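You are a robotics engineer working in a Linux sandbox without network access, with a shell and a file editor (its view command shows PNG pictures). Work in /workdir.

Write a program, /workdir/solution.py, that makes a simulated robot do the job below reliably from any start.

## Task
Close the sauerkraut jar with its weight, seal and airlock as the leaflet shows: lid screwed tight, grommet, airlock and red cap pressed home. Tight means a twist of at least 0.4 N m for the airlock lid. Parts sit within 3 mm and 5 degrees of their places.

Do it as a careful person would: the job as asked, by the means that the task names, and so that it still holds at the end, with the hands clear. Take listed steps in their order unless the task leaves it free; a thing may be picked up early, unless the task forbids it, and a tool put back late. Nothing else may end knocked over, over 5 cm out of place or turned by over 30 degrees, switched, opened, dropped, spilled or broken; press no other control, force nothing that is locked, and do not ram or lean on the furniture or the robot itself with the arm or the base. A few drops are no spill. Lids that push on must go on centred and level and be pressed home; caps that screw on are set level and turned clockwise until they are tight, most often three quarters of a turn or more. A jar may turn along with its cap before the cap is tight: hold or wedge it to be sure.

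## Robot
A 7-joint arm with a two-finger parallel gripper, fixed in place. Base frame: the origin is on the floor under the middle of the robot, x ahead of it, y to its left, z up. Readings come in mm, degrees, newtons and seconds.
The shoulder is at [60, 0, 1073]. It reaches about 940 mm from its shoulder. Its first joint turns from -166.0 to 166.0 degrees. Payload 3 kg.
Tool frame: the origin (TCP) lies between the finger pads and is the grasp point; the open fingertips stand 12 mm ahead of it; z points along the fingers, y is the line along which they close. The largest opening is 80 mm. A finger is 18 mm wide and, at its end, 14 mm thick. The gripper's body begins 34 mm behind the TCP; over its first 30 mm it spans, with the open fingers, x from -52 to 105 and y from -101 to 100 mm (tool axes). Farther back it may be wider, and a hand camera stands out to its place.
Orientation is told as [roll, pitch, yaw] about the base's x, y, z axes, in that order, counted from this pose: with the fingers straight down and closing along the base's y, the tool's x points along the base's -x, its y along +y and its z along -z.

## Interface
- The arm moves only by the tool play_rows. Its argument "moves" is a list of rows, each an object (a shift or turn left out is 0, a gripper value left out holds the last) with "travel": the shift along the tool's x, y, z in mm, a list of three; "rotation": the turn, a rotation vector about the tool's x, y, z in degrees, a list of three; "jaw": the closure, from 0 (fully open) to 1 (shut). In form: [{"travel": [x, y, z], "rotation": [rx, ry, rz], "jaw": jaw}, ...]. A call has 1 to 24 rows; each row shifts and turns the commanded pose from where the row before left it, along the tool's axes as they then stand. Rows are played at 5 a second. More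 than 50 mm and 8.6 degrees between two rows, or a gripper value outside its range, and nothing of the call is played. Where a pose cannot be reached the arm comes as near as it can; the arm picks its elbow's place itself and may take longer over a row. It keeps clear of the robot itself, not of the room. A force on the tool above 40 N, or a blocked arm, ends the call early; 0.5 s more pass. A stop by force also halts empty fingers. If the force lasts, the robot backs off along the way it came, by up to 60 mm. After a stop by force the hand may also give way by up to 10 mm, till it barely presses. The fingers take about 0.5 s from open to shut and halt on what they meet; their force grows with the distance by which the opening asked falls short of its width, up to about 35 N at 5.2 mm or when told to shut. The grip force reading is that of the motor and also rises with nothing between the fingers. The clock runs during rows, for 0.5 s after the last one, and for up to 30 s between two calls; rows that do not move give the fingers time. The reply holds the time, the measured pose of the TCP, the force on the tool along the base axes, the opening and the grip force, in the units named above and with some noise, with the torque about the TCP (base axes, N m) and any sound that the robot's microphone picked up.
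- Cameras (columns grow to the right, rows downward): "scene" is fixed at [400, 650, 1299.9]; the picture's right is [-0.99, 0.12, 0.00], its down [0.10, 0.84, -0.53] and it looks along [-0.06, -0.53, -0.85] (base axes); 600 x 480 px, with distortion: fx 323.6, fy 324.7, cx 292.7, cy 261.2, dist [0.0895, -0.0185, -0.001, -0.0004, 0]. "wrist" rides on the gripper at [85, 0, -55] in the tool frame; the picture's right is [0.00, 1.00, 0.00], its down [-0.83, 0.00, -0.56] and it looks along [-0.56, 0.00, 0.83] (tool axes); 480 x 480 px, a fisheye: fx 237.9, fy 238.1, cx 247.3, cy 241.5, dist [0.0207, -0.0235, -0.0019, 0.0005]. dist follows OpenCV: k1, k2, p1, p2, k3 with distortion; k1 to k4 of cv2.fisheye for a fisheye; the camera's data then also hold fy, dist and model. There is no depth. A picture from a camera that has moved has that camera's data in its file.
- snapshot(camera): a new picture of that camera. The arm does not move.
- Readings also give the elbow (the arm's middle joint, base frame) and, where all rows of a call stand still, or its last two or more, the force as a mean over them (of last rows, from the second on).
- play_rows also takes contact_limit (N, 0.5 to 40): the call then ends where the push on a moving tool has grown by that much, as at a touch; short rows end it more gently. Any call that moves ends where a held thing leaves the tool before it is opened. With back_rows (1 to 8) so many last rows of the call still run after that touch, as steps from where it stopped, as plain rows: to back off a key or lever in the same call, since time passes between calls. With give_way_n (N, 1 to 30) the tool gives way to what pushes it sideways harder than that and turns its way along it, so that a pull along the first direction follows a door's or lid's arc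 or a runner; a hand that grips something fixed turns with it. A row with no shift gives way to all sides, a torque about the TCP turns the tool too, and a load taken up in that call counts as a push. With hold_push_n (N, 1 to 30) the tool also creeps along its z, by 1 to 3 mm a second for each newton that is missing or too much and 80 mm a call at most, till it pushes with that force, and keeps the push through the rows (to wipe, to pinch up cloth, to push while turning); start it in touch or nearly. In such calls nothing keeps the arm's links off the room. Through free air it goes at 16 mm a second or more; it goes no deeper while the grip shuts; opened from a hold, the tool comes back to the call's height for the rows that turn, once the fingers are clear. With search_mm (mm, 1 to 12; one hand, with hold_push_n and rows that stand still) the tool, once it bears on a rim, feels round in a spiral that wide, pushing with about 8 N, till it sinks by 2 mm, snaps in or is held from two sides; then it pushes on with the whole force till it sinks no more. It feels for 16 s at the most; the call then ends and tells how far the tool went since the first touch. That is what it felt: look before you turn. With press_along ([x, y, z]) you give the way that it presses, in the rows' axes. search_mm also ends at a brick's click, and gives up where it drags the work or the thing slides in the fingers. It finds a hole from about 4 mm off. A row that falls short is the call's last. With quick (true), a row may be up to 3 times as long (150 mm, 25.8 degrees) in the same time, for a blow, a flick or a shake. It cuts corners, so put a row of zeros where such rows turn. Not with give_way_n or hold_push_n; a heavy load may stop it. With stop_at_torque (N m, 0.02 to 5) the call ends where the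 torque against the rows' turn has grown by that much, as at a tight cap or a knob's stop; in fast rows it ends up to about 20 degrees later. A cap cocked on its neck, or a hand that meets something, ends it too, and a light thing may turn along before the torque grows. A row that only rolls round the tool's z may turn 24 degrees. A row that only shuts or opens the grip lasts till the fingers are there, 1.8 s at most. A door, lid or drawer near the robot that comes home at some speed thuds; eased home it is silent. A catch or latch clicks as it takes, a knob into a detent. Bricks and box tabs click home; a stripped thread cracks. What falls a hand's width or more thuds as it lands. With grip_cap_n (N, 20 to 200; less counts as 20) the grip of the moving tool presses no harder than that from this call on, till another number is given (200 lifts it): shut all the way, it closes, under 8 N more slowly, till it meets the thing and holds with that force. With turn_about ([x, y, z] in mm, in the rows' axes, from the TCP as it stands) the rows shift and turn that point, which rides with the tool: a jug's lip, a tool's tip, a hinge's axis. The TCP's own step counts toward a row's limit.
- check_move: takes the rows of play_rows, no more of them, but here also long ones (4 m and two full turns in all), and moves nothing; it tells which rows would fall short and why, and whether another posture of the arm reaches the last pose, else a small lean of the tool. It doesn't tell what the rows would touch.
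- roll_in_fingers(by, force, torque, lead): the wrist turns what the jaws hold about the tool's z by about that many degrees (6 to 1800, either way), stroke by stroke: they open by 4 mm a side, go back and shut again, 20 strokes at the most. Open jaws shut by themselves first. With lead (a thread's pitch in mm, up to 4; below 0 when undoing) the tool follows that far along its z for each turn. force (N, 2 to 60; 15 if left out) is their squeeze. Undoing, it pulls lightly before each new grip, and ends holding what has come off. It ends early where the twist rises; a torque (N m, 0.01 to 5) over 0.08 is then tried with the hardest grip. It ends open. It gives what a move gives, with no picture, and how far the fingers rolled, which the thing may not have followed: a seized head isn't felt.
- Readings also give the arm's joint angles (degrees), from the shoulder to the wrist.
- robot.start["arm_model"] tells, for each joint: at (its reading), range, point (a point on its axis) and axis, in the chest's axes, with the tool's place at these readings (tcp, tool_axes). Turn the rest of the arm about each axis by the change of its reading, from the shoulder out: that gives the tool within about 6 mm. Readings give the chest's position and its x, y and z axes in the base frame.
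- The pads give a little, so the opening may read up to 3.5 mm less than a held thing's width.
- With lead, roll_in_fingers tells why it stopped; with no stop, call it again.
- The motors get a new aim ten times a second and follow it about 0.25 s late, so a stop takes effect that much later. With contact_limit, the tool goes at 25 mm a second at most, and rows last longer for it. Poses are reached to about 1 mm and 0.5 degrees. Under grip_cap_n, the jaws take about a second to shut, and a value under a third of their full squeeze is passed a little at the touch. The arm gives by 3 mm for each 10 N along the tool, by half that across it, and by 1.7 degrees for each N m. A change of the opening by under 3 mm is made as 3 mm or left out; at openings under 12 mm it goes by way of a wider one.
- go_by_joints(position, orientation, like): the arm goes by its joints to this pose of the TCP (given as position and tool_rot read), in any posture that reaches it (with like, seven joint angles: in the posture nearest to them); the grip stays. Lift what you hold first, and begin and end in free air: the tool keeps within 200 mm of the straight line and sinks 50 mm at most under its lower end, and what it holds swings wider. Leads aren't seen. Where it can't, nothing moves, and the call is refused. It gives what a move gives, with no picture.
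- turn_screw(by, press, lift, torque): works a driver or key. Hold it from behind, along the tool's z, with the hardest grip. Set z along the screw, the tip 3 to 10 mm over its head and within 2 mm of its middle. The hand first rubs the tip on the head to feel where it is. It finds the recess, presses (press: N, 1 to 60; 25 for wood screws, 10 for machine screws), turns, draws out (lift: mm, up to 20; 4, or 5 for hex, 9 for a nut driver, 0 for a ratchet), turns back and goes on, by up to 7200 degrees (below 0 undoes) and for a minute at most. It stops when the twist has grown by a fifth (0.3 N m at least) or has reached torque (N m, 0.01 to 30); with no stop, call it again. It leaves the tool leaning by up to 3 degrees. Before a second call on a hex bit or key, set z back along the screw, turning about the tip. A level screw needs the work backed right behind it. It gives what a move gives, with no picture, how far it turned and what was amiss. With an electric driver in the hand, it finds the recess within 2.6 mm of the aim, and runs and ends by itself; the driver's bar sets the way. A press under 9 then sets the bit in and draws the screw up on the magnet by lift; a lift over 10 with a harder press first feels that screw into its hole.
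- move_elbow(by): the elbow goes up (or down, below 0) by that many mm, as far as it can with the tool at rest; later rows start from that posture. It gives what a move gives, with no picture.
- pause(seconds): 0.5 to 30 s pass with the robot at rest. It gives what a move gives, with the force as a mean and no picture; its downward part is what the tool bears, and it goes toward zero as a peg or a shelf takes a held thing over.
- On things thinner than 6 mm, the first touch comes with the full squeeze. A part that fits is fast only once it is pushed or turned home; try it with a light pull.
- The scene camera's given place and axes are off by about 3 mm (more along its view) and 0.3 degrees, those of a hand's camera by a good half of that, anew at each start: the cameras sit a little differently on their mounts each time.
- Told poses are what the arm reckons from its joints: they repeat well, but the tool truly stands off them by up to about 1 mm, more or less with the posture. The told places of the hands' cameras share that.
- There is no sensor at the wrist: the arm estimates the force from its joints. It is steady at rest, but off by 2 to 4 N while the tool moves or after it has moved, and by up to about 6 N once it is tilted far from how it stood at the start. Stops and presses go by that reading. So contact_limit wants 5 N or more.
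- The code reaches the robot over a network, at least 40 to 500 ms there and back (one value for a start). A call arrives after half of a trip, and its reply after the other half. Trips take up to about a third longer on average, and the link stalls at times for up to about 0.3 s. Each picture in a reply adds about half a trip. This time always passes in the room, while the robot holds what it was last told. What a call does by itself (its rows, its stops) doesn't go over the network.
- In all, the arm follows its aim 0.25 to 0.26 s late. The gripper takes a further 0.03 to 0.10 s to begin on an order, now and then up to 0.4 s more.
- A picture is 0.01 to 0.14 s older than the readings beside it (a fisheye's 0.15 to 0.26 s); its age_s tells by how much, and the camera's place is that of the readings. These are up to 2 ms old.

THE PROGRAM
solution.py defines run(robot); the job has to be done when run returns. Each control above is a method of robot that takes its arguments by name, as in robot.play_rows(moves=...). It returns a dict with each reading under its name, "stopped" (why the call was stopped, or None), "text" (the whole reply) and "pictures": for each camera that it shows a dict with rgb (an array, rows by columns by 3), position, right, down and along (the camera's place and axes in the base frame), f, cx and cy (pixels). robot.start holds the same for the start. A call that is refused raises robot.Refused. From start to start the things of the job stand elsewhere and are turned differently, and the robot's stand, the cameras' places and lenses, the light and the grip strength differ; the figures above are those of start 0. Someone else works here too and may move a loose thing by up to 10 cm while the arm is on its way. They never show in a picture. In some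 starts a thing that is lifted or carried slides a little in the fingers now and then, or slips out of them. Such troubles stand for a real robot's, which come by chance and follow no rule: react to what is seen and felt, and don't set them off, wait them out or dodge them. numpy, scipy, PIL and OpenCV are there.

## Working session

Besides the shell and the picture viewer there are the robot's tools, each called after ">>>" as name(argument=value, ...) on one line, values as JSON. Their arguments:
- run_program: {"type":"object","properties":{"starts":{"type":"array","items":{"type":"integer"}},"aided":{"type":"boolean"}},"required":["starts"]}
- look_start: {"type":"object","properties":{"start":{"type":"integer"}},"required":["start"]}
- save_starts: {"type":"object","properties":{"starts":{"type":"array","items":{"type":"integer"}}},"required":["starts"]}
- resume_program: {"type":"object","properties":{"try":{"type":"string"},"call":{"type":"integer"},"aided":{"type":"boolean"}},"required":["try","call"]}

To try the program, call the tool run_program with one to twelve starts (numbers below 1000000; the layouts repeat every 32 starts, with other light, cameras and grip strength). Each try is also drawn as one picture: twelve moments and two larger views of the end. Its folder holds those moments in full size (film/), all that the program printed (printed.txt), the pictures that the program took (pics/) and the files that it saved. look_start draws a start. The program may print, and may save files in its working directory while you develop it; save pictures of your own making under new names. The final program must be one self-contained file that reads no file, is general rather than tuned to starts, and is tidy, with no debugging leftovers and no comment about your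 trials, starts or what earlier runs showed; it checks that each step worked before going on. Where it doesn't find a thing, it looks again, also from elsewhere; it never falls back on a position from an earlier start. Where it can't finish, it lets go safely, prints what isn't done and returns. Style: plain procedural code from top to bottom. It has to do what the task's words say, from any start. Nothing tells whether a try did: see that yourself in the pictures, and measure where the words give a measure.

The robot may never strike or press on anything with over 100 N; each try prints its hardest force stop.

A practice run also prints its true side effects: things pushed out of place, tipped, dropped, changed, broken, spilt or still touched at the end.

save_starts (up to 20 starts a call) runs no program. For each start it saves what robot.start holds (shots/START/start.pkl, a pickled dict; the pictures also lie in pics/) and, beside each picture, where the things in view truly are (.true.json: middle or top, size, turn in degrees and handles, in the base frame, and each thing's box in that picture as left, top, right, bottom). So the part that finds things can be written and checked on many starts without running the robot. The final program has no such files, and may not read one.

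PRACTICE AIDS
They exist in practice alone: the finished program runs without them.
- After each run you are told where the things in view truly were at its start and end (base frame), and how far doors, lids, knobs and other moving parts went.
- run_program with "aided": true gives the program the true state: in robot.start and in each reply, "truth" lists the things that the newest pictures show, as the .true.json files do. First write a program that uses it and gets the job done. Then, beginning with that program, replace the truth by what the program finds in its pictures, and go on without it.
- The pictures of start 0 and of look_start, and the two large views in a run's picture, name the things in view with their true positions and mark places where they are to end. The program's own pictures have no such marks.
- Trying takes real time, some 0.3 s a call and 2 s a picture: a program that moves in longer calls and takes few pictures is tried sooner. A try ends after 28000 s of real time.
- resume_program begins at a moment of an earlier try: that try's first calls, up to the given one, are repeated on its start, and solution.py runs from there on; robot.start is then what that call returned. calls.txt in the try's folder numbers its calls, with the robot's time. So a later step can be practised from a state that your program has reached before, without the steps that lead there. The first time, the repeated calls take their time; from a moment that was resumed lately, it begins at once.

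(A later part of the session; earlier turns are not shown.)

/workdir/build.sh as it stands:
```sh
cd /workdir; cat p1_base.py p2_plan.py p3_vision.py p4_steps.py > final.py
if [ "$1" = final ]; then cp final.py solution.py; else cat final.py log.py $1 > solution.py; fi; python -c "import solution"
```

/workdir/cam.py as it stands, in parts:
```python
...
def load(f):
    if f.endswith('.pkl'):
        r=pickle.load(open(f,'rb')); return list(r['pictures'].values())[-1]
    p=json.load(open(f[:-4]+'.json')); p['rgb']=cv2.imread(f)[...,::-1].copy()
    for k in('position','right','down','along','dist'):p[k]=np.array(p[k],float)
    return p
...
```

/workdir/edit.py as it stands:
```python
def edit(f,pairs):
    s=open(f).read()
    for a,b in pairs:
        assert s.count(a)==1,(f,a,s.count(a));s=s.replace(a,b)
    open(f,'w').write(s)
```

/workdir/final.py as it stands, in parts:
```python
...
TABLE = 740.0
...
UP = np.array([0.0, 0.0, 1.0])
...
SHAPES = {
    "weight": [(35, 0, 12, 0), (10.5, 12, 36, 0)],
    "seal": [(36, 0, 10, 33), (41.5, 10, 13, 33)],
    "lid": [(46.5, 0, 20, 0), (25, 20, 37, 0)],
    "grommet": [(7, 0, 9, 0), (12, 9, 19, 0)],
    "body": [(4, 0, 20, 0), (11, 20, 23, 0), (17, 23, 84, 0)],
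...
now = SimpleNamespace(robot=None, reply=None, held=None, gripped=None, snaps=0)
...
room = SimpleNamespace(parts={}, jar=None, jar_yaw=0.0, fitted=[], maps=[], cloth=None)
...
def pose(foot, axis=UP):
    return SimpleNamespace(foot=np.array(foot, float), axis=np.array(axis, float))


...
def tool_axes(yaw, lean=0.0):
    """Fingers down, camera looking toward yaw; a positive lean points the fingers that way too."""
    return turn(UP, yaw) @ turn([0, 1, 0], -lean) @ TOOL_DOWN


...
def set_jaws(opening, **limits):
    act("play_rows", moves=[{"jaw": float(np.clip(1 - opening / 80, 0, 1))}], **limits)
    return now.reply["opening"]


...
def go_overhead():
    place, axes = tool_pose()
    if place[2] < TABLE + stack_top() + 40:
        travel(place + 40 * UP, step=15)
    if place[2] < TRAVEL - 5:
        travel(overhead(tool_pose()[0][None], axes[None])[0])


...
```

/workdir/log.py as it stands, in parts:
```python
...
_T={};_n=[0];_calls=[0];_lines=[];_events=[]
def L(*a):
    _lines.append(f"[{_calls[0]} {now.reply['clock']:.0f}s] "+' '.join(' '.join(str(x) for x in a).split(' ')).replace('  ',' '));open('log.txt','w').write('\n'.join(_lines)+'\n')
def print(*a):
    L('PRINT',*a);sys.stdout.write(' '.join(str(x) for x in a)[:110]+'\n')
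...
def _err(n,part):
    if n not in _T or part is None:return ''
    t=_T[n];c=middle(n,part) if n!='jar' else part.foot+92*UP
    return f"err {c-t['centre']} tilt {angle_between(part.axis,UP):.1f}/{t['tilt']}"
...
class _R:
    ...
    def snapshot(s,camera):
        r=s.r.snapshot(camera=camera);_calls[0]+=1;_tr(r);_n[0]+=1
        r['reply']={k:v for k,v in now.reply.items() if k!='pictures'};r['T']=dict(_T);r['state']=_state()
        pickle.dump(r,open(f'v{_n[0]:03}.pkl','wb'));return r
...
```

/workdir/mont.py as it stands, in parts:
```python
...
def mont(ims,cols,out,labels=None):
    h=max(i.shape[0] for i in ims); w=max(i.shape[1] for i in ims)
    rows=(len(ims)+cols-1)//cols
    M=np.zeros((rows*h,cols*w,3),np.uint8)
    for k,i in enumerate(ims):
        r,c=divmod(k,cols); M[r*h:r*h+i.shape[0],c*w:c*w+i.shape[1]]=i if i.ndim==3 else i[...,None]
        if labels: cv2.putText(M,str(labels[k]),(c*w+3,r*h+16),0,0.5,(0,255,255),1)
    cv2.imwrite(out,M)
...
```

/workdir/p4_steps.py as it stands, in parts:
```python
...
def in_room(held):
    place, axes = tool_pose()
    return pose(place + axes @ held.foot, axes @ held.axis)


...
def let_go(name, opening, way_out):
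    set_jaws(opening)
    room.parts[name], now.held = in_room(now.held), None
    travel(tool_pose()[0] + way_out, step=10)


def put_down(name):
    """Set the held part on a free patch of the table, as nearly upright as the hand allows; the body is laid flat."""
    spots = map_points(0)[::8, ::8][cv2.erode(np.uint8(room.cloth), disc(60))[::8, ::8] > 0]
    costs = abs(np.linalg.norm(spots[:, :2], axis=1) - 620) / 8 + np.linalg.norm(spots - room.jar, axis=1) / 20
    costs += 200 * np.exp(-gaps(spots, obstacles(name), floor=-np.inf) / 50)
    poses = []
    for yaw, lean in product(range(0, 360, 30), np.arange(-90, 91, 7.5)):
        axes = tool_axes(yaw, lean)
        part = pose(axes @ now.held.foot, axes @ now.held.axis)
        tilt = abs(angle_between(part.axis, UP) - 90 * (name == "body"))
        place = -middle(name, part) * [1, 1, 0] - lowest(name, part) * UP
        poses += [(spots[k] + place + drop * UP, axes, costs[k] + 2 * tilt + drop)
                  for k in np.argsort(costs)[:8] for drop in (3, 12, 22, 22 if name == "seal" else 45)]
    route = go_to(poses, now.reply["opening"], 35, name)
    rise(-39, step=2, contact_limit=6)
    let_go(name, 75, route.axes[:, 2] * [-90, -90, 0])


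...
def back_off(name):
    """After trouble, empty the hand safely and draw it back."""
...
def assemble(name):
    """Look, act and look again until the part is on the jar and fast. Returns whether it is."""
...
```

```bash
cd /workdir && sed -n '135p;148p' runs/037_start161/calls.txt; head -3 runs/037_start161/calls.txt; cat > mkres.py <<'E'
# usage: run:resume_call:name[:full]
import pickle,zlib,base64,sys,glob,re
items=[]
for a in sys.argv[1:]:
    run,c,name,*full=a.split(':');c=int(c)
    s=max(k for k in (int(f[-7:-4]) for f in glob.glob(f'runs/{run}/s[0-9][0-9][0-9].pkl')) if k<=c)
    line=[l for l in open(f'runs/{run}/calls.txt') if re.match(rf'\s*{c}\D',l)][0]
    print(a,s,line.strip()[:100])
    t=float(re.search(r'([\d.]+) ?s\b',line).group(1))
    items.append((t,name,bool(full),pickle.load(open(f'runs/{run}/s{s:03}.pkl','rb'))))
blob=base64.b85encode(zlib.compress(pickle.dumps(items),9)).decode()
open('ex6.py','w').write(f'''
import zlib,base64
_items=pickle.loads(zlib.decompress(base64.b85decode({blob!r})))
class _Done(Exception):pass
def _resumed(robot):
    global put_on
    t,name,full,(st,maps,cloth,T,armv,j)=min(_items,key=lambda it:abs(it[0]-robot.start['clock']))
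    vars(camera).update(st['camera']);vars(room).update(st['room']);vars(now).update(st['now']);vars(arm).update(armv)
    room.maps,room.cloth=maps,cloth;_T.update(T);now.robot,now.reply=robot,robot.start
    L('RESUMED',name,t,robot.start['clock'])
    if not full:
        now.held=None;globals()['_cur']=lambda:name
        def put_on(n):
            h=in_room(now.held);look=snapshot();print('GOT',n,_err(n,h),now.held.axis);raise _Done
        set_jaws(80);go_overhead();snapshot()
        for n,tt in _T.items():
            if n in SHAPES:room.parts[n]=pose([*tt['centre'][:2],TABLE])
    else:back_off(name)
    try:print(name,assemble(name))
    except _Done:pass
_run=_resumed
''')
print(len(blob))
E
python mkres.py 039_start171:148:seal:full 039_start180:356:grommet:full 039_start173:303:grommet:full 037_start161:135:cap 037_start172:309:cap 037_start180:344:cap 037_start183:341:cap 037_start169:344:weight 037_start183:490:weight 037_start180:251:grommet && sh build.sh ex6.py
```

```text
135 210.0 s snapshot
148 233.3 s snapshot
1 0.8 s play_rows
2 1.7 s play_rows
3 5.0 s play_rows
039_start171:148:seal:full 148 148 253.1 s play_rows
039_start180:356:grommet:full 356 356 622.2 s play_rows
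039_start173:303:grommet:full 303 303 501.8 s play_rows
037_start161:135:cap 104 135 210.0 s snapshot
037_start172:309:cap 276 309 525.4 s play_rows
037_start180:344:cap 312 344 575.6 s snapshot
037_start183:341:cap 309 341 602.2 s snapshotTraceback (most recent call last):
  File "/workdir/mkres.py", line 7, in <module>
    line=[l for l in open(f'runs/{run}/calls.txt') if re.match(rf'\s*{c}\D',l)][0]
         ~~~~~~~~~~~~~~~~~~~~~~~~~~~~~~~~~~~~~~~~~~~~~~~~~~~~~~~~~~~~~~~~~~~~~~^^^
IndexError: list index out of range
```

```bash
cd /workdir && for r in 037_start169 037_start183 037_start172; do tail -1 runs/$r/calls.txt; grep -E "DROP" runs/$r/log.txt | cut -c1-130; done
```

```text
343 636.6 s snapshot
[89 164s] DROP float lean 0 v18 flew 194 [783.0, 206.0, 751.0] 90 -60.0
[161 295s] DROP seal lean 0 v28 flew 38 [703.0, 157.0, 755.0] 14 -76.0
[207 386s] DROP lid lean 96 v35 flew 206 [798.0, -203.0, 770.0] 142 -82.0
[254 472s] DROP cap lean 0 v42 flew 18 [530.0, 206.0, 746.0] 0 33.0
[298 556s] DROP seal lean 91 v48 flew 238 [670.0, 327.0, 746.0] 0 31.0
[344 636s] DROP weight lean 0 v55 flew 56 [637.0, 135.0, 761.0] 140 -147.0
490 874.0 s snapshot
[88 154s] DROP float lean 0 v18 flew 1 [429.0, 559.0, 765.0] 0 55.0
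[135 237s] DROP cap lean 0 v25 flew 9 [280.0, 396.0, 746.0] 0 37.0
[202 356s] DROP lid lean 0 v35 flew 2 [599.0, 308.0, 758.0] 0 131.0
[248 436s] DROP grommet lean 0 v42 flew 123 [689.0, 545.0, 750.0] 57 176.0
[294 516s] DROP float lean 0 v49 flew 230 [241.0, 604.0, 751.0] 89 -89.0
[341 602s] DROP cap lean 56 v56 flew 296 [538.0, 649.0, 747.0] 180 -168.0
[387 682s] DROP lid lean 0 v63 flew 1 [591.0, 315.0, 758.0] 0 10.0
[444 791s] DROP seal lean 0 v71 flew 37 [404.0, 526.0, 746.0] 0 68.0
[490 874s] DROP weight lean 94 v78 flew 41 [559.0, 493.0, 761.0] 140 -145.0
482 792.6 s snapshot
[89 151s] DROP float lean 0 v18 flew 44 [702.0, 116.0, 751.0] 89 92.0
[136 231s] DROP cap lean 0 v25 flew 3 [687.0, 70.0, 746.0] 0 56.0
[215 363s] DROP lid lean 0 v36 flew 36 [680.0, -108.0, 758.0] 0 28.0
[261 437s] DROP grommet lean 72 v43 flew 187 [850.0, 76.0, 751.0] 90 -149.0
[309 524s] DROP cap lean 52 v50 flew 225 [857.0, 208.0, 747.0] 180 -75.0
[355 599s] DROP lid lean 0 v57 flew 94 [697.0, -101.0, 758.0] 180 39.0
[483 792s] DROP weight lean 0 v82 flew 1 [596.0, 189.0, 758.0] 0 -135.0
```

```bash
cd /workdir && python mkres.py 039_start171:148:seal:full 039_start180:356:grommet:full 039_start173:303:grommet:full 037_start161:135:cap 037_start172:309:cap 037_start180:344:cap 037_start183:341:cap 037_start169:343:weight 037_start183:490:weight 037_start180:251:grommet && sh build.sh ex6.py
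```

```text
039_start171:148:seal:full 148 148 253.1 s play_rows
039_start180:356:grommet:full 356 356 622.2 s play_rows
039_start173:303:grommet:full 303 303 501.8 s play_rows
037_start161:135:cap 104 135 210.0 s snapshot
037_start172:309:cap 276 309 525.4 s play_rows
037_start180:344:cap 312 344 575.6 s snapshot
037_start183:341:cap 309 341 602.2 s snapshot
037_start169:343:weight 313 343 636.6 s snapshot
037_start183:490:weight 459 490 874.0 s snapshot
037_start180:251:grommet 220 251 420.3 s snapshot
2466492
```

>>> resume_program(try="039_start171", call=148, aided=true)

```text
start 171: the program ran to its end; ended at 1645 s after 948 calls; force stops 0; side effects: kj seal is still touched; picture: runs/040_start171/film.png
truly, at the start (base frame, mm): glass pickling weight middle [471.0, 450.0, 758.0], turned 31.0 degrees; jar seal middle [737.0, 443.0, 746.0], turned 40.0 degrees; airlock float middle [631.0, 510.0, 765.0], turned -11.0 degrees; airlock lid middle [632.0, 36.0, 758.0], turned 179.0 degrees; rubber grommet middle [819.0, 49.0, 749.0], turned 68.0 degrees; airlock body middle [654.0, 157.0, 757.0], turned 41.0 degrees; airlock cap middle [564.0, 448.0, 746.0], turned -150.0 degrees; sauerkraut jar middle [595.0, 300.0, 832.0], turned -90.0 degrees
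truly, at the end (base frame, mm): glass pickling weight middle [595.0, 300.0, 884.0], turned 15.0 degrees; airlock float middle [631.0, 510.0, 765.0], turned -11.0 degrees; airlock lid middle [632.0, 36.0, 758.0], turned 179.0 degrees; rubber grommet middle [819.0, 49.0, 749.0], turned 68.0 degrees; airlock body middle [661.0, 151.0, 757.0], turned -42.0 degrees; airlock cap middle [564.0, 448.0, 746.0], turned -150.0 degrees; sauerkraut jar middle [595.0, 300.0, 832.0], turned -90.0 degrees; drying block middle [795.0, 140.0, 752.0], turned -90.0 degrees
Trouble with the seal: the seal is nowhere to be seen
Trouble with the seal: the seal is nowhere to be seen
Trouble with the seal: the seal is nowhere to be seen
Trouble with the seal: the seal is nowhere to be seen
Trouble with the seal: the seal is nowhere to be seen
Trouble with the seal: the seal is nowhere to be seen
Trouble with the seal: the seal is nowhere to be seen
Trouble with the seal: the seal is nowhere to be seen
Trouble with the seal: the seal is nowhere to be seen
Trouble with the seal: the seal is nowhere to be seen
Trouble with the seal: the seal is nowhere to be seen
seal False
```

>>> resume_program(try="039_start180", call=356, aided=true)

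```text
start 180: the program ran to its end; ended at 738 s after 69 calls; force stops 0; side effects: none; picture: runs/041_start180/film.png
truly, at the start (base frame, mm): glass pickling weight middle [588.0, 478.0, 758.0], turned -117.0 degrees; jar seal middle [649.0, 355.0, 746.0], turned 44.0 degrees; airlock float middle [492.0, 372.0, 765.0], turned 58.0 degrees; airlock lid middle [591.0, -43.0, 758.0], turned 130.0 degrees; rubber grommet middle [739.0, 77.0, 749.0], turned -50.0 degrees; airlock body middle [784.0, 243.0, 757.0], turned 41.0 degrees; airlock cap middle [804.0, 335.0, 746.0], turned 67.0 degrees; sauerkraut jar middle [595.0, 150.0, 832.0], turned -90.0 degrees; drying block middle [795.0, -10.0, 752.0], turned -90.0 degrees
truly, at the end (base frame, mm): glass pickling weight middle [595.0, 151.0, 884.0], turned -151.0 degrees; airlock float middle [492.0, 372.0, 765.0], turned 58.0 degrees; airlock lid middle [595.0, 150.0, 921.0], turned -42.0 degrees; rubber grommet middle [595.0, 150.0, 941.0], turned 126.0 degrees; airlock body middle [784.0, 243.0, 757.0], turned 41.0 degrees; airlock cap middle [804.0, 335.0, 746.0], turned 67.0 degrees; sauerkraut jar middle [595.0, 150.0, 832.0], turned -94.0 degrees; drying block middle [795.0, -10.0, 752.0], turned -90.0 degrees
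Trouble with the grommet: stopped in row 1: the held thing left the tool; the commanded pose is now the measur
grommet True
```

>>> resume_program(try="037_start161", call=135, aided=true)

```text
start 161: the program ran to its end; ended at 1184 s after 530 calls; force stops 0; side effects: none; picture: runs/042_start161/film.png
truly, at the start (base frame, mm): glass pickling weight middle [825.0, 250.0, 758.0], turned 95.0 degrees; jar seal middle [581.0, 276.0, 746.0], turned -163.0 degrees; airlock float middle [668.0, 277.0, 765.0], turned -47.0 degrees; airlock lid middle [773.0, -181.0, 758.0], turned -28.0 degrees; rubber grommet middle [811.0, 101.0, 749.0], turned -80.0 degrees; airlock body middle [872.0, 2.0, 757.0], turned -74.0 degrees; airlock cap middle [662.0, 135.0, 746.0], turned -172.0 degrees; sauerkraut jar middle [695.0, 0.0, 832.0], turned -90.0 degrees
truly, at the end (base frame, mm): glass pickling weight middle [825.0, 250.0, 758.0], turned 95.0 degrees; jar seal middle [581.0, 276.0, 746.0], turned -163.0 degrees; airlock float middle [667.0, 271.0, 765.0], turned -20.0 degrees; airlock lid middle [773.0, -181.0, 758.0], turned -28.0 degrees; rubber grommet middle [811.0, 101.0, 749.0], turned -80.0 degrees; airlock body middle [872.0, 2.0, 757.0], turned -74.0 degrees; airlock cap middle [560.0, -294.0, 747.0], turned -170.0 degrees; sauerkraut jar middle [695.0, 0.0, 832.0], turned -90.0 degrees
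cap False
```

```bash
cd /workdir && grep -vE " fit | plan " runs/040_start171/log.txt | cut -c1-190 | head -30; echo; grep -vE " fit " runs/041_start180/log.txt | cut -c1-190 | head -50; echo; grep -E ">>|PRINT|ends" runs/042_start161/log.txt | cut -c1-190 | head -50
```

```text
[0 253s] RESUMED seal 253.1 253.1
[0 253s] >> back_off seal
[1 254s] >> assemble seal
[12 273s]  found v2 seal 0.81 [478. 262. 748.] err [-0.8 -0.7 1.5] tilt 180.0/180
[25 297s]  found v4 seal 0.89 [479. 262. 748.] err [-0.1 -0.5 1.6] tilt 180.0/180
[27 304s] >> pick seal
[34 317s]  shut 7.1 29.3
[35 318s] >> put_down seal
[40 338s] >> let_go seal foot [-228.8 179.2  58.4] err [-0.9 5.3 3.6] tilt 79.2/80 true [-228 180 796]
[55 364s]  found v7 seal 0.06 [311. 609. 747.] err [ -60.8  82.1 -136.1] tilt 0.0/95
[73 390s]  found v11 seal 0.05 [800. 120. 747.] err [ 512.2 -572.6 -326.2] tilt 0.0/99
[75 397s]  . [ 595.8 301.2 1097.5] F [ 1.5 -1.2 -0.1] Tz -0.02 80.0 [ 20 11 954] 109 HEARD thud 
[76 398s]  . [ 594.9 298.8 1022.6] F [ 2. -1.2 -0.2] Tz 0.0 80.0 [-376 -419 761] 80 HEARD thud 
[77 399s]  . [ 594.9 298.9 1022.9] F [ 2. -1.1 0.1] Tz -0.01 80.0 [-591 -429 146] 180 HEARD thud 
[100 427s]  found v17 seal 0.06 [739. 128. 746.] err [735.1 257.1 600.1] tilt 0.0/180
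[127 468s]  found v23 seal 0.04 [768. 152. 746.] err [763.5 280.5 600.5] tilt 0.0/180
[137 484s] PRINT Trouble with the seal: the seal is nowhere to be seen
[137 484s] >> back_off seal
[154 507s]  found v29 seal 0.04 [801. 156. 747.] err [796.8 285.5 600.8] tilt 0.0/180
[181 543s]  found v35 seal 0.06 [739. 129. 746.] err [735.4 258.1 600.1] tilt 0.0/180
[208 585s]  found v41 seal 0.04 [793. 155. 771.] err [788.6 284.4 624.6] tilt 0.0/180
[218 602s] PRINT Trouble with the seal: the seal is nowhere to be seen
[218 602s] >> back_off seal
[235 622s]  found v47 seal 0.04 [801. 156. 747.] err [797.3 284.9 600.8] tilt 0.0/180
[262 658s]  found v53 seal 0.06 [739. 128. 746.] err [735.2 257.1 600.1] tilt 0.0/180
[289 698s]  found v59 seal 0.05 [793. 155. 771.] err [789.2 283.5 624.6] tilt 0.0/180
[299 717s] PRINT Trouble with the seal: the seal is nowhere to be seen
[299 717s] >> back_off seal
[316 737s]  found v65 seal 0.04 [801. 121. 747.] err [796.5 250.4 601.1] tilt 0.0/180
[343 773s]  found v71 seal 0.06 [739. 128. 746.] err [735.3 256.7 600.1] tilt 0.0/180

[0 622s] RESUMED grommet 622.2 622.2
[0 622s] >> back_off grommet
[1 623s] >> assemble grommet
[2 624s]  plan 1.3s n=179 cost 18 gap 36 slant 15 joints False [ 10. 35. -9. 102. 28. 46. 73.]
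[8 633s]  plan 1.3s n=186 cost 32 gap 36 slant 15 joints True [ -4.  35.  7. 102.  16.  43. -100.]
[12 642s]  found v2 grommet 0.76 [693. 55. 751.] err [ 0.2 -1.2 0.3] tilt 90.0/90
[14 648s]  plan 0.3s n=31 cost 59 gap 10 slant 37 joints True [-17. 43. 20. 112. 68. 20. 54.]
[14 648s] >> pick grommet
[21 664s]  . [684.5 41.6 759.5] F [-0.6 -0.8 0.6] Tz -0.09 40.7 [ 98 -94 751] 90  STOP row 9: the force on the tool changed by as much as was aske
[22 666s]  shut 13.3 36.0
[25 669s] >> put_on grommet
[27 672s]  plan 0.6s n=34 cost 7 gap 34 slant 53 joints False [ 29.  5. -12. 134. 145.  14. -150.]
[31 680s]  held grommet slide [0. 0. 0.] 0.0deg 13.3 err [ 0.6 -0.4 1.2] tilt 0.1/0
[33 681s]  . [587. 146.1 975.9] F [ 0.9 -1.  2. ] Tz 0.11 0.0 [ -1  0 948] 40  STOP row 1: the held thing left the tool; the commanded pose is 
[33 681s] PRINT Trouble with the grommet: stopped in row 1: the held thing left the tool; the commanded pose is now the measured one
[33 681s] >> back_off grommet
[37 686s]  plan 1.3s n=248 cost 16 gap 132 slant 0 joints False [ 23.  2.  -7. 119.  0.  59. -105.]
[42 694s]  plan 1.4s n=233 cost 24 gap 140 slant 0 joints False [ 21.  2. -5. 119.  0. 59. 45.]
[46 702s] >> press_home grommet
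[47 703s]  plan 0.3s n=41 cost 0 gap 55 slant 0 joints False [ 19.  9. -4. 124.  1. 47. 45.]
[50 707s]  shut 0.0 28.3
[52 710s]  . [596.2 147.8 974.1] F [-0.8 0.1 0.7] Tz 0.06 0.0 [ 0  0 947] 34  STOP row 4: the force on the tool changed by as much as was aske
[53 712s]  . [596. 147.9 973.2] F [-1.1 -2. 12.3] Tz 0.04 0.0 [ 0 -1 947] 31 {'hold_push_n': 12} 
[54 714s]  . [596.1 147.6 972.2] F [-0.8 -0.3 16.6] Tz 0.02 0.0 [ 1 -1 946] 29 {'hold_push_n': 18} 
[55 716s]  . [593.2 148.8 962.3] F [-3.7 2.8 12.6] Tz 0.01 0.0 [ 0  0 941] 0 {'hold_push_n': 24} HEARD snap 
[56 718s]  . [592.3 148.1 962.5] F [0. 0.7 1.3] Tz 0.06 0.0 [ 0  0 941] 0 {'hold_push_n': 2} 
[60 724s]  plan 1.5s n=237 cost 14 gap 125 slant 0 joints False [ 18.  3. -3. 118.  0. 59. 45.]
[65 729s]  plan 1.5s n=233 cost 24 gap 125 slant 0 joints False [ 17.  3.  -2. 118.  0.  59. -105.]
[69 738s] PRINT grommet True
[69 738s] END real 107 cpu 14 snaps 1 weight[ 0  1 884]0 seal[ 0 -1 912]0 float[-103 222 765]0 lid[ 0  0 921]0 grommet[ 0  0 941]0 body[189 93 757]90 cap[209 185 746]0

[5 215s] >> assemble cap
[16 234s]  ends cap flipped err [-0.3 0.7 -0.6] tilt 180.0/180
[18 240s] >> pick cap
[28 260s] >> put_down cap
[33 275s] >> let_go cap foot [-137.4 -274.4  60.1] err [-0.5 -1.2 -1.3] tilt 75.5/75 true [-137 -280 803]
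[61 322s]  ends cap flipped err [-0.2 0.5 -0.2] tilt 180.0/180
[63 326s] >> pick cap
[73 342s] >> put_down cap
[78 358s] >> let_go cap foot [-169. -307.5  60.6] err [-0.1 -0.4 -0. ] tilt 78.0/78 true [-169 -314 802]
[106 407s]  ends cap flipped err [-0.4 0.7 -0.2] tilt 180.0/180
[108 411s] >> pick cap
[118 428s] >> put_down cap
[123 443s] >> let_go cap foot [-168.5 -308.6  61.1] err [-0.7 -0.5 -0.5] tilt 77.4/77 true [-168 -315 803]
[151 490s]  ends cap flipped err [-0.6 -0.1 -0.2] tilt 180.0/180
[153 494s] >> pick cap
[163 510s] >> put_down cap
[168 525s] >> let_go cap foot [-174.6 -316.2  61.4] err [-1.2 -0.5 0.7] tilt 78.4/78 true [-168 -313 802]
[196 572s]  ends cap flipped err [-0.9 -0.1 -0.2] tilt 180.0/180
[198 576s] >> pick cap
[208 592s] >> put_down cap
[213 607s] >> let_go cap foot [-170.1 -307.5  61.5] err [-0.2 -0.4 0.8] tilt 78.4/78 true [-170 -314 802]
[241 653s]  ends cap flipped err [-0.5 -0.1 -0.7] tilt 180.0/180
[243 658s] >> pick cap
[253 674s] >> put_down cap
[258 689s] >> let_go cap foot [-169.4 -306.1  61.2] err [-0.5 -1. -0.5] tilt 78.4/78 true [-169 -312 803]
[286 736s]  ends cap flipped err [-0.1 0.3 -0.5] tilt 180.0/180
[288 740s] >> pick cap
[298 756s] >> put_down cap
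[303 772s] >> let_go cap foot [-170.2 -307.7  61. ] err [-0.4 -0.6 0.4] tilt 77.6/78 true [-170 -314 802]
[331 819s]  ends cap flipped err [-0.2 -0.3 -0.5] tilt 180.0/180
[333 823s] >> pick cap
[343 839s] >> put_down cap
[348 854s] >> let_go cap foot [-173.3 -316.9  61.2] err [-1. -0.2 0.6] tilt 77.0/77 true [-167 -314 802]
[376 901s]  ends cap flipped err [-0.5 0.1 -0. ] tilt 180.0/180
[378 905s] >> pick cap
[388 920s] >> put_down cap
[393 936s] >> let_go cap foot [-173.8 -315.3  59.8] err [-0.4 -0.7 0.2] tilt 77.5/78 true [-168 -312 801]
[421 981s]  ends cap flipped err [-0.1 -0.3 0. ] tilt 180.0/180
[423 985s] >> pick cap
[433 1001s] >> put_down cap
[438 1016s] >> let_go cap foot [-170.8 -307.  60.2] err [-1.  0.2 -0.4] tilt 77.8/78 true [-170 -314 802]
[466 1063s]  ends cap flipped err [-0.3 -0.3 -0.4] tilt 180.0/180
[468 1067s] >> pick cap
[478 1083s] >> put_down cap
[483 1098s] >> let_go cap foot [-169.6 -308.5  60.5] err [-0.8 -0.4 -0.2] tilt 78.4/78 true [-169 -315 802]
[511 1146s]  ends cap flipped err [-0.2 0.6 -0.3] tilt 180.0/180
[513 1150s] >> pick cap
[523 1166s] >> put_down cap
[528 1181s] >> let_go cap foot [-174.5 -315.9  61.6] err [-1.1 -0.2 0.8] tilt 78.8/79 true [-168 -313 802]
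[530 1184s] PRINT cap False
```

View /workdir/runs/040_start171/film.png

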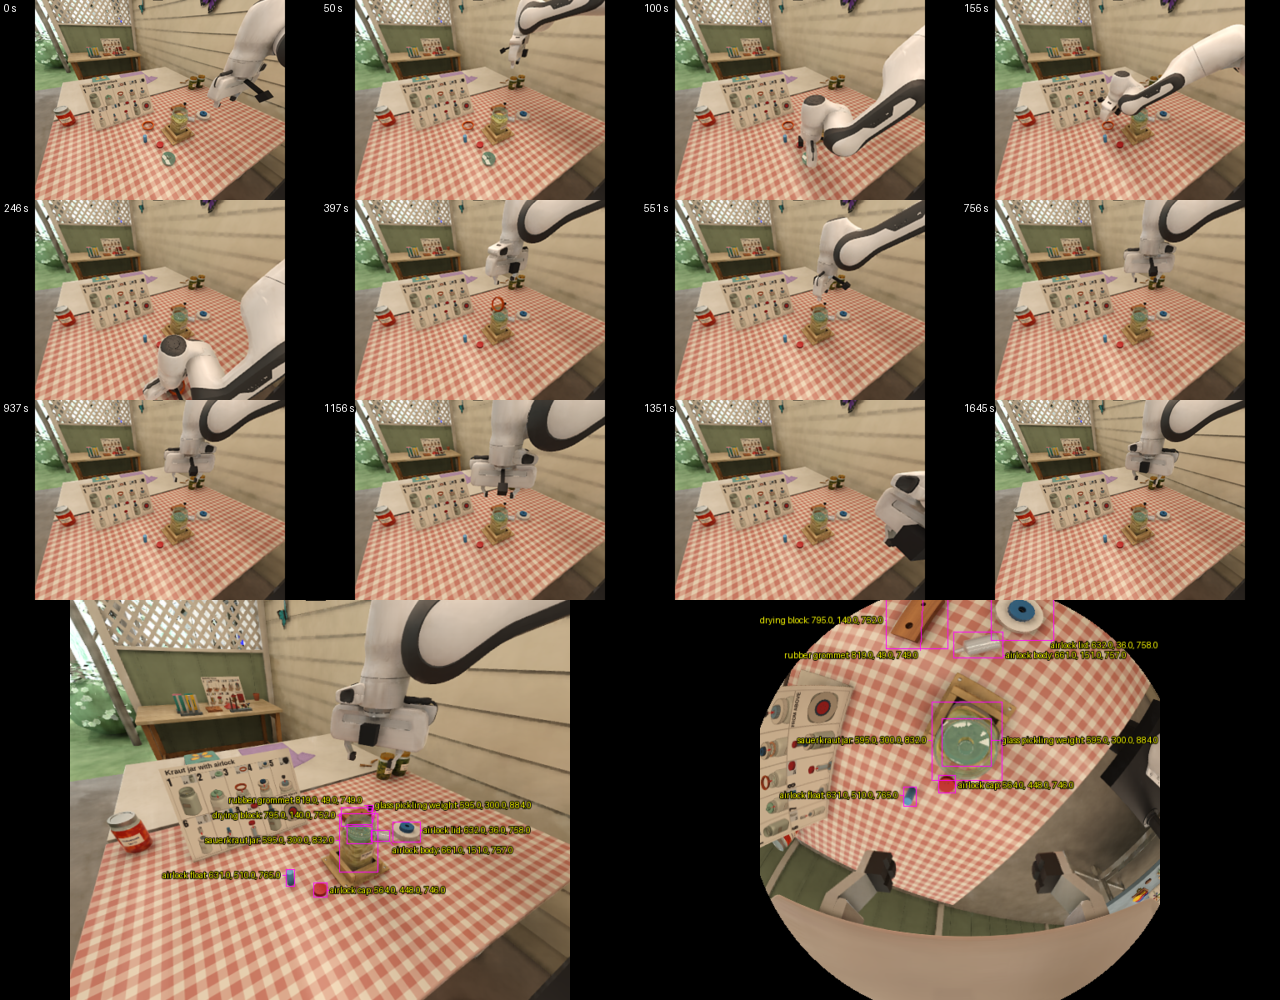

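```bash
cd /workdir && ls runs/040_start171/pics | head -30; ls runs/040_start171/pics | wc -l; sed -n 183,196p runs/040_start171/calls.txt; grep -n -B3 -A6 ">> let_go" runs/040_start171/log.txt | cut -c1-200; cat mont.py
```

```text
1000_wrist.json
1000_wrist.png
1005_wrist.json
1005_wrist.png
1009_wrist.json
1009_wrist.png
1013_wrist.json
1013_wrist.png
1018_wrist.json
1018_wrist.png
1023_wrist.json
1023_wrist.png
1028_wrist.json
1028_wrist.png
1032_wrist.json
1032_wrist.png
1036_wrist.json
1036_wrist.png
1040_wrist.json
1040_wrist.png
1045_wrist.json
1045_wrist.png
1050_wrist.json
1050_wrist.png
1055_wrist.json
1055_wrist.png
1060_wrist.json
1060_wrist.png
1064_wrist.json
1064_wrist.png
410
183 318.3 s play_rows
184 319.6 s play_rows
185 321.7 s play_rows
186 328.3 s play_rows
187 333.2 s play_rows
188 337.8 s play_rows
189 339.0 s play_rows
190 341.4 s play_rows
191 342.5 s play_rows
192 344.5 s play_rows
193 345.5 s play_rows
194 350.8 s play_rows
195 352.4 s play_rows
196 353.4 s pause
15-[34 317s]  shut 7.1 29.3
16-[35 318s] >> put_down seal
17-[37 322s]  plan 2.2s n=48 cost 215 gap 10 slant 82 joints False [ 34. 39.  7. 127. 127. 71.  8.]
18:[40 338s] >> let_go seal foot [-228.8 179.2  58.4] err [-0.9 5.3 3.6] tilt 79.2/80 true [-228 180 796]
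19-[45 346s]  plan 1.3s n=62 cost 16 gap 157 slant 0 joints False [ 40. 18. 18. 122. -8. 42. 33.]
20-[51 356s]  plan 1.2s n=209 cost 24 gap 166 slant 0 joints False [ 35.  18.  23. 122. -11.  42. -115.]
21-[55 364s]  found v7 seal 0.06 [311. 609. 747.] err [ -60.8  82.1 -136.1] tilt 0.0/95
22-[57 369s]  plan 0.2s n=36 cost 2 gap 213 slant 0 joints False [ -3.  28. -10.  76.  5.  77. -153.]
23-[61 375s]  plan 0.2s n=33 cost 1 gap 236 slant 0 joints False [ 14.  28.  2.  76.  -1.  77. -150.]
24-[65 381s]  plan 0.3s n=36 cost 1 gap 214 slant 0 joints False [ 34.  28.  13.  76.  -6.  77. -147.]
import sys,cv2,numpy as np
def mont(ims,cols,out,labels=None):
    h=max(i.shape[0] for i in ims); w=max(i.shape[1] for i in ims)
    rows=(len(ims)+cols-1)//cols
    M=np.zeros((rows*h,cols*w,3),np.uint8)
    for k,i in enumerate(ims):
        r,c=divmod(k,cols); M[r*h:r*h+i.shape[0],c*w:c*w+i.shape[1]]=i if i.ndim==3 else i[...,None]
        if labels: cv2.putText(M,str(labels[k]),(c*w+3,r*h+16),0,0.5,(0,255,255),1)
    cv2.imwrite(out,M)
if __name__=='__main__':
    mont([cv2.imread(f) for f in sys.argv[3:]],int(sys.argv[2]),sys.argv[1],[f.split('/')[-1][:-4] for f in sys.argv[3:]])
```

```bash
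cd /workdir && ls runs/040_start171/pics | grep png | sort -n | head -12 | tr '\n' ' '; cd runs/040_start171/pics; python ../../../mont.py ../../../tmp/m.png 2 $(ls | grep png | sort -n | awk -F_ '$1>=195' | head -2)
```

```text
186_wrist.png 192_wrist.png 200_wrist.png 207_wrist.png 215_wrist.png 234_wrist.png 240_wrist.png 247_wrist.png 251_wrist.png 255_wrist.png 259_wrist.png 265_wrist.png 
```

View /workdir/tmp/m.png

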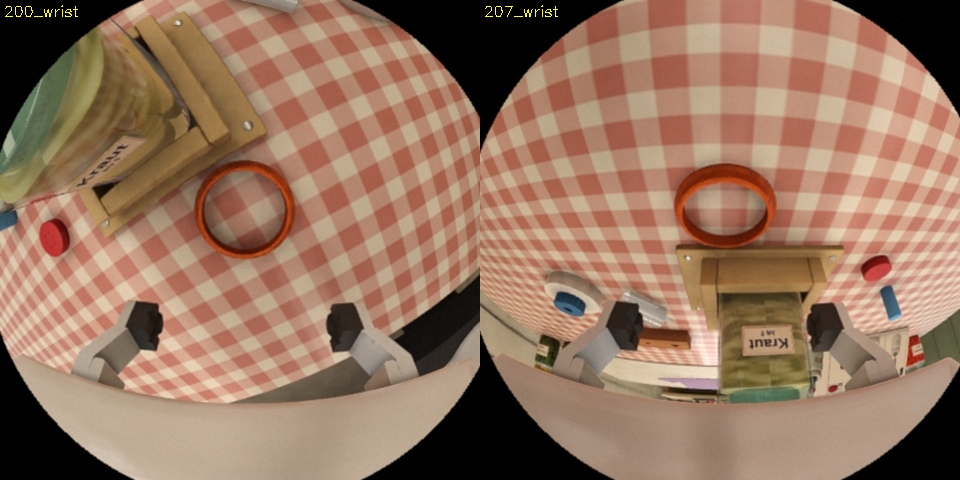

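```bash
cd /workdir && python -c "
import pickle,mont
ims=[pickle.load(open(f'runs/040_start171/v{k:03}.pkl','rb'))['pictures']['wrist']['rgb'][...,::-1] for k in (6,8)]
mont.mont(ims,2,'tmp/m.png')"
```

```text
(no output)
```

View /workdir/tmp/m.png

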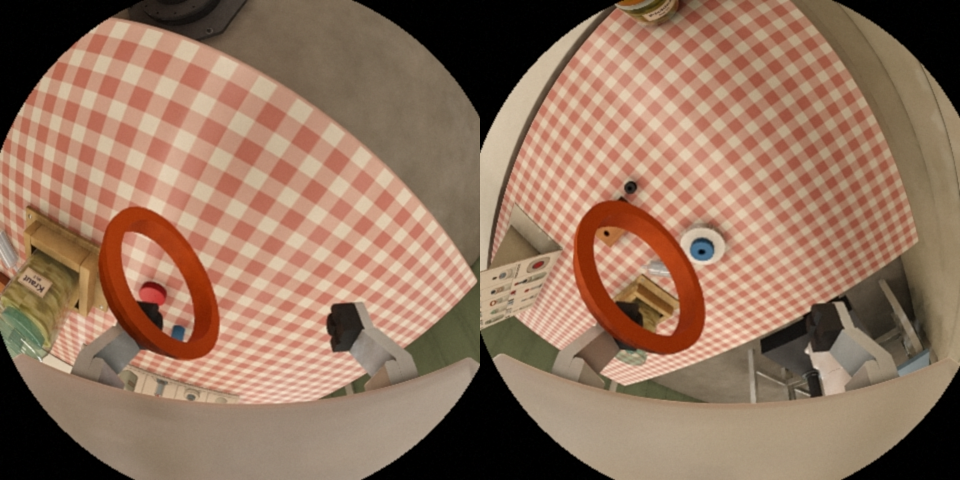

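```bash
cd /workdir && for f in runs/02[7-9]_*/log.txt runs/03[0-689]_*/log.txt; do grep -HE "left the tool; the|slipped out" $f | grep -v PRINT | cut -c1-170; done; ls -d runs/02[7-9]_* runs/03[0-689]_* | wc -l; grep -lE "slipped out|left the tool" runs/02[7-9]_*/printed.txt runs/03[0-689]_*/printed.txt | xargs grep -hE "slipped out|left the tool" | cut -c1-50 | sort | uniq -c
```

```text
runs/028_start163/log.txt:[68 126s]  . [711.6 411.2 812.4] F [ 1.  2.4 -0.6] Tz -0.22 0.0 [ 16 262 758] 0  STOP row 5: the held thing left the tool; the commanded pose is
runs/028_start163/log.txt:[144 272s]  . [ 558.4 305.1 1098.9] F [ 1.4 1.3 -0.8] Tz -0.18 0.0 [-53 413 785] 78 HEARD thud, thud STOP row 3: the held thing left the tool; t
runs/038_start194/log.txt:[67 123s]  . [233.9 489. 814.5] F [ 0.9 0. -0.2] Tz -0.14 0.0 [-257  68 758] 0  STOP row 5: the held thing left the tool; the commanded pose is 
runs/038_start198/log.txt:[334 542s]  . [ 793.4 -189.2 1039.2] F [ 1.6 -1.4 -0.6] Tz -0.23 0.0 [ 204 -206 781] 90 HEARD thud STOP row 6: the held thing left the tool; the
runs/038_start198/log.txt:[490 799s]  . [560. 346.5 797.7] F [-0.7 -1.7 0.5] Tz -0.2 0.0 [-35 246 746] 0  STOP row 6: the held thing left the tool; the commanded pose is 
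runs/039_start169/log.txt:[459 802s]  . [ 563.2 -201.3 1100.3] F [1.6 0.8 1.1] Tz -0.02 0.0 [ 25 -177 762] 73 HEARD thud STOP row 6: the held thing left the tool; the com
runs/039_start171/log.txt:[148 253s]  . [ 454.  456.1 1100.7] F [ 2.2 -0.3 0.9] Tz 0.07 0.0 [-116 -37 746] 180 HEARD thud STOP row 3: the held thing left the tool; the co
runs/039_start173/log.txt:[672 1145s]  . [684.4 283.7 803.4] F [ 1.4 -0.4 -1.5] Tz -0.01 0.0 [ 87 228 746] 0  STOP row 1: the held thing left the tool; the commanded pose
60
      2 Trouble with the body: stopped in row 6: the held 
      1 Trouble with the cap: stopped in row 1: the held t
      1 Trouble with the cap: stopped in row 6: the held t
      2 Trouble with the seal: stopped in row 3: the held 
      2 Trouble with the weight: stopped in row 5: the hel
```

```bash
cd /workdir && cat > tmp/e6.py <<'E'
import sys;sys.path.insert(0,'/workdir')
from edit import edit
edit('p4_steps.py',[
("""        poses += [(spots[k] + place + drop * UP, axes, costs[k] + 2 * tilt + drop)
                  for k in np.argsort(costs)[:8] for drop in (3, 12, 22, 22 if name == "seal" else 45)]
""","""        poses += [(spots[k] + place + drop * UP, axes, costs[k] + 3 * tilt + 4 * drop)
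                  for k in np.argsort(costs)[:8] for drop in (3, 8, 14)]
"""),
("for yaw, lean in product(range(0, 360, 30), np.arange(-90, 91, 7.5)):\n        axes = tool_axes(yaw, lean)\n        part =","for yaw, lean in product(range(0, 360, 30), range(-90, 91, 5)):\n        axes = tool_axes(yaw, lean)\n        part ="),
("let_go(name, 75, route.axes","let_go(name, 30 if name == \"seal\" else 78, route.axes"),
])
E
python tmp/e6.py && sed -i 's/    try:print(name,assemble(name))/    _verb()\n    try:print(name,assemble(name))/; s/^class _Done(Exception):pass/class _Done(Exception):pass\ndef _verb():\n    f=let_go;g=locate;n=[0]\n    def lg(*a):\n        _verbose[0]=1;f(*a);_verbose[0]=None\n    def lc(name):\n        n[0]+=1\n        if n[0]>5:raise _Done\n        return g(name)\n    globals().update(let_go=lg,locate=lc)/' mkres.py && cat > res.sh <<'E'
python mkres.py 039_start171:148:seal 039_start180:356:grommet:full 039_start173:303:grommet:full 037_start161:135:cap 037_start172:309:cap 037_start180:344:cap 037_start183:341:cap 037_start169:343:weight 037_start183:490:weight 037_start180:251:grommet 037_start161:225:lid 037_start172:355:lid 037_start169:207:lid >/dev/null && sh build.sh ex6.py
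E
sh res.sh
```

```text
(no output)
```

>>> resume_program(try="039_start171", call=148, aided=true)

```text
start 171: the program ran to its end; ended at 316 s after 42 calls; force stops 0; side effects: none; picture: runs/043_start171/film.png
truly, at the start (base frame, mm): glass pickling weight middle [471.0, 450.0, 758.0], turned 31.0 degrees; jar seal middle [737.0, 443.0, 746.0], turned 40.0 degrees; airlock float middle [631.0, 510.0, 765.0], turned -11.0 degrees; airlock lid middle [632.0, 36.0, 758.0], turned 179.0 degrees; rubber grommet middle [819.0, 49.0, 749.0], turned 68.0 degrees; airlock body middle [654.0, 157.0, 757.0], turned 41.0 degrees; airlock cap middle [564.0, 448.0, 746.0], turned -150.0 degrees; sauerkraut jar middle [595.0, 300.0, 832.0], turned -90.0 degrees
truly, at the end (base frame, mm): glass pickling weight middle [595.0, 300.0, 884.0], turned 15.0 degrees; jar seal middle [595.0, 300.0, 912.0], turned 22.0 degrees; airlock float middle [631.0, 510.0, 765.0], turned -11.0 degrees; airlock lid middle [632.0, 36.0, 758.0], turned 179.0 degrees; rubber grommet middle [819.0, 49.0, 749.0], turned 68.0 degrees; airlock body middle [654.0, 157.0, 757.0], turned 41.0 degrees; airlock cap middle [564.0, 448.0, 746.0], turned -150.0 degrees; sauerkraut jar middle [595.0, 300.0, 832.0], turned -90.0 degrees; drying block middle [795.0, 140.0, 752.0], turned -90.0 degrees
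seal True
```

>>> resume_program(try="037_start161", call=135, aided=true)

```text
start 161: the program ran to its end; ended at 545 s after 170 calls; force stops 0; side effects: none; picture: runs/044_start161/film.png
truly, at the start (base frame, mm): glass pickling weight middle [825.0, 250.0, 758.0], turned 95.0 degrees; jar seal middle [581.0, 276.0, 746.0], turned -163.0 degrees; airlock float middle [668.0, 277.0, 765.0], turned -47.0 degrees; airlock lid middle [773.0, -181.0, 758.0], turned -28.0 degrees; rubber grommet middle [811.0, 101.0, 749.0], turned -80.0 degrees; airlock body middle [872.0, 2.0, 757.0], turned -74.0 degrees; airlock cap middle [662.0, 135.0, 746.0], turned -172.0 degrees; sauerkraut jar middle [695.0, 0.0, 832.0], turned -90.0 degrees
truly, at the end (base frame, mm): glass pickling weight middle [825.0, 250.0, 758.0], turned 95.0 degrees; jar seal middle [581.0, 276.0, 746.0], turned -163.0 degrees; airlock float middle [667.0, 271.0, 765.0], turned -20.0 degrees; airlock lid middle [773.0, -181.0, 758.0], turned -28.0 degrees; rubber grommet middle [811.0, 101.0, 749.0], turned -80.0 degrees; airlock body middle [872.0, 2.0, 757.0], turned -74.0 degrees; airlock cap middle [516.0, -329.0, 747.0], turned -73.0 degrees; sauerkraut jar middle [695.0, -1.0, 832.0], turned -88.0 degrees
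Trouble with the cap: stopped in row 8: the arm was blocked (hand on something outside); the commanded pose is
Trouble with the cap: stopped in row 8: the arm was blocked (hand on something outside); the commanded pose is
Trouble with the cap: stopped in row 8: the arm was blocked; the commanded pose is now the measured one
```

```bash
cd /workdir && for r in $(ls -d runs/04[3-4]*); do echo $r; grep -vE " fit |found" $r/log.txt | grep -E -A3 ">> put_down|>> let_go|PRINT" | grep -v "^--"| cut -c1-150 | head -40; done
```

```text
runs/043_start171
[42 316s] PRINT seal True
[42 316s] END real 54 cpu 10 snaps 0 weight[ 0  0 884]0 seal[ 0  0 912]0 float[ 36 210 765]0 lid[ 37 -264 758]0 cap[-31 148 746]0 grommet[ 224 -251 74
runs/044_start161
[28 260s] >> put_down cap
[30 263s]  plan 2.0s n=80 cost 360 gap 7 slant 55 joints False [-29. 43. 11. 109. -70. 69. -28.]
[34 280s] >> let_go cap foot [-163.4 -306.3  21.3] err [-0.7 -0.3 -0.1] tilt 103.1/103 true [-166 -312 760]
[35 281s]  . [ 533. -304.2 761.5] F [-0.5 -0.3 1.4] Tz -0.01 77.3 [-169 -335 747] 180  
[36 283s]  . [ 568.4 -245.8 762.6] F [ 0. -0.6 1.4] Tz -0.1 77.3 [-172 -339 747] 180  STOP row 8: the arm was blocked (hand on something outside); the
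[36 283s] PRINT Trouble with the cap: stopped in row 8: the arm was blocked (hand on something outside); the commanded pose is now the measured one
[36 283s] >> back_off cap
[39 287s]  plan 0.9s n=86 cost 15 gap 159 slant 0 joints False [-39. 20.  6. 125. -3. 35. -61.]
[45 296s]  plan 1.2s n=199 cost 25 gap 159 slant 0 joints False [-40. 20.  6. 125. -3. 35. 89.]
[61 325s] >> put_down cap
[63 328s]  plan 2.2s n=117 cost 370 gap 8 slant 55 joints False [-47. 37.  1. 121. 87. 52. 27.]
[67 345s]  . [ 517.6 -319.9 763.8] F [-1.9 -1.2 0.2] Tz 0.44 38.1 [-171 -315 760] 107  STOP row 20: the force on the tool changed by as much as was as
[67 345s] >> let_go cap foot [-175.3 -318.3  22.8] err [-0.1 -0.7 0.9] tilt 107.2/107 true [-171 -315 760]
[68 346s]  . [ 517.6 -319.9 763.8] F [-1.8 -1.2 -0.2] Tz 0.44 78.0 [-155 -307 747] 180  
[69 348s]  . [ 453.5 -356.9 764.3] F [0.7 0. 0.1] Tz 0.32 78.0 [-155 -307 747] 180  
[72 352s]  plan 1.3s n=83 cost 15 gap 160 slant 0 joints False [-39. 20.  5. 125. -3. 35. 58.]
[94 390s] >> put_down cap
[96 393s]  plan 2.0s n=141 cost 364 gap 8 slant 55 joints False [-28. 43.  9. 109. -69. 68. -29.]
[100 409s] >> let_go cap foot [-165.4 -307.1  21.9] err [-0.7 -0.  0.2] tilt 105.0/105 true [-169 -313 760]
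[101 410s]  . [ 530.8 -305.  761.4] F [-0.5 -0.6 3.1] Tz -0.01 78.0 [-173 -333 747] 180  
[102 412s]  . [ 564.1 -248.4 762.7] F [-1.2 -1.1 1.6] Tz -0.08 78.0 [-174 -335 747] 180  STOP row 8: the arm was blocked (hand on something outside); 
[102 412s] PRINT Trouble with the cap: stopped in row 8: the arm was blocked (hand on something outside); the commanded pose is now the measured one
[102 412s] >> back_off cap
[105 416s]  plan 1.2s n=85 cost 15 gap 158 slant 0 joints False [-38. 20.  4. 125. -3. 35. -62.]
[111 426s]  plan 1.4s n=197 cost 25 gap 158 slant 0 joints False [-39. 20.  5. 125. -3. 35. 88.]
[127 454s] >> put_down cap
[129 458s]  plan 2.0s n=120 cost 367 gap 8 slant 55 joints False [-44. 37. -2. 121. 88. 54. 27.]
[133 474s] >> let_go cap foot [-173.9 -317.  23. ] err [-0.6 -0.4 0.1] tilt 106.3/107 true [-169 -314 761]
[134 475s]  . [ 518.5 -318.8 764. ] F [ 0.3 -2.5 0.7] Tz 0.59 78.0 [-148 -313 747] 180  
[135 477s]  . [ 455.3 -354.8 764. ] F [0.4 0.4 0.1] Tz 0.25 78.0 [-148 -313 747] 180  
[138 481s]  plan 1.4s n=84 cost 15 gap 160 slant 0 joints False [-37. 20.  3. 125. -2. 36. 57.]
[160 520s] >> put_down cap
[162 523s]  plan 2.1s n=138 cost 364 gap 7 slant 55 joints False [-27. 43.  8. 110. -68. 68. -29.]
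[166 538s] >> let_go cap foot [-166.3 -305.8  22.1] err [-0.6 0.2 0.5] tilt 104.3/104 true [-170 -312 760]
[167 539s]  . [ 530. -303.7 762.5] F [-1.4 -1.7 3.8] Tz -0.06 78.0 [-180 -329 747] 180  
[168 542s]  . [ 567.6 -243.2 764.5] F [-1.4 -1.2 2.4] Tz -0.02 78.0 [-183 -333 747] 180  STOP row 8: the arm was blocked; the commanded pose is now th
[168 542s] PRINT Trouble with the cap: stopped in row 8: the arm was blocked; the commanded pose is now the measured one
[168 542s] >> back_off cap
[170 545s] END real 342 cpu 52 snaps 0 weight[130 251 758]0 seal[-114 277 746]0 float[-28 272 765]0 lid[ 78 -180 758]0 grommet[116 102 749]0 cap[-179 
```

```bash
cd /workdir && cut -c1-170 runs/043_start171/log.txt | head -40
```

```text
[0 254s] RESUMED seal 253.1 253.9
[3 256s] >> assemble seal
[4 257s]  plan 0.5s n=56 cost 31 gap 30 slant 30 joints False [ 13.  31.  2. 104.  33.  58. -126.]
[10 268s]  plan 0.3s n=60 cost 39 gap 30 slant 30 joints False [ 30. 14. -4. 148. -13. -12. 10.]
[14 274s]  found v3
[16 280s]  plan 0.3s n=36 cost 4 gap 215 slant 0 joints False [ -5.  28.  -8.  76.  4.  77. -152.]
[20 286s]  plan 0.3s n=36 cost 1 gap 236 slant 0 joints False [ 12.  28.  5.  76.  -2.  77. -149.]
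[24 290s]  plan 0.3s n=36 cost 1 gap 213 slant 0 joints False [ 30.  29.  18.  76.  -9.  77. -145.]
[28 295s]  plan 0.3s n=30 cost 1 gap 224 slant 0 joints False [ 50.  30.  27.  76. -13.  78. -143.]
[32 299s]  found v7 seal 0.04 [800. 156. 747.] err [ 205. -143.8 -165.2] tilt 0.0/0
[33 301s]  plan 0.9s n=221 cost 15 gap 136 slant 0 joints False [ 18.  14.  12. 108.  -3.  58. -149.]
[38 308s]  plan 1.2s n=218 cost 24 gap 136 slant 0 joints False [ 29. 14. -0. 108.  0. 58. -1.]
[42 316s]  fit see_on_jar seal v9 score 0.92 moved [-0.1 -0.1 0.4] 0.4deg err [-0.1 -0.5 0.9] tilt 0.4/0
[42 316s]  fit see_on_jar seal v9 score 0.92 moved [0. 0. 0.] 0.0deg err [-0.1 -0.5 0.9] tilt 0.5/0
[42 316s]  fit see_on_jar seal v9 score 0.92 moved [-0. -0.1 0.5] 0.0deg err [-0.1 -0.5 1. ] tilt 0.0/0
[42 316s] PRINT seal True
[42 316s] END real 54 cpu 10 snaps 0 weight[ 0  0 884]0 seal[ 0  0 912]0 float[ 36 210 765]0 lid[ 37 -264 758]0 cap[-31 148 746]0 grommet[ 224 -251 749]0 body[ 59 -143 75
```

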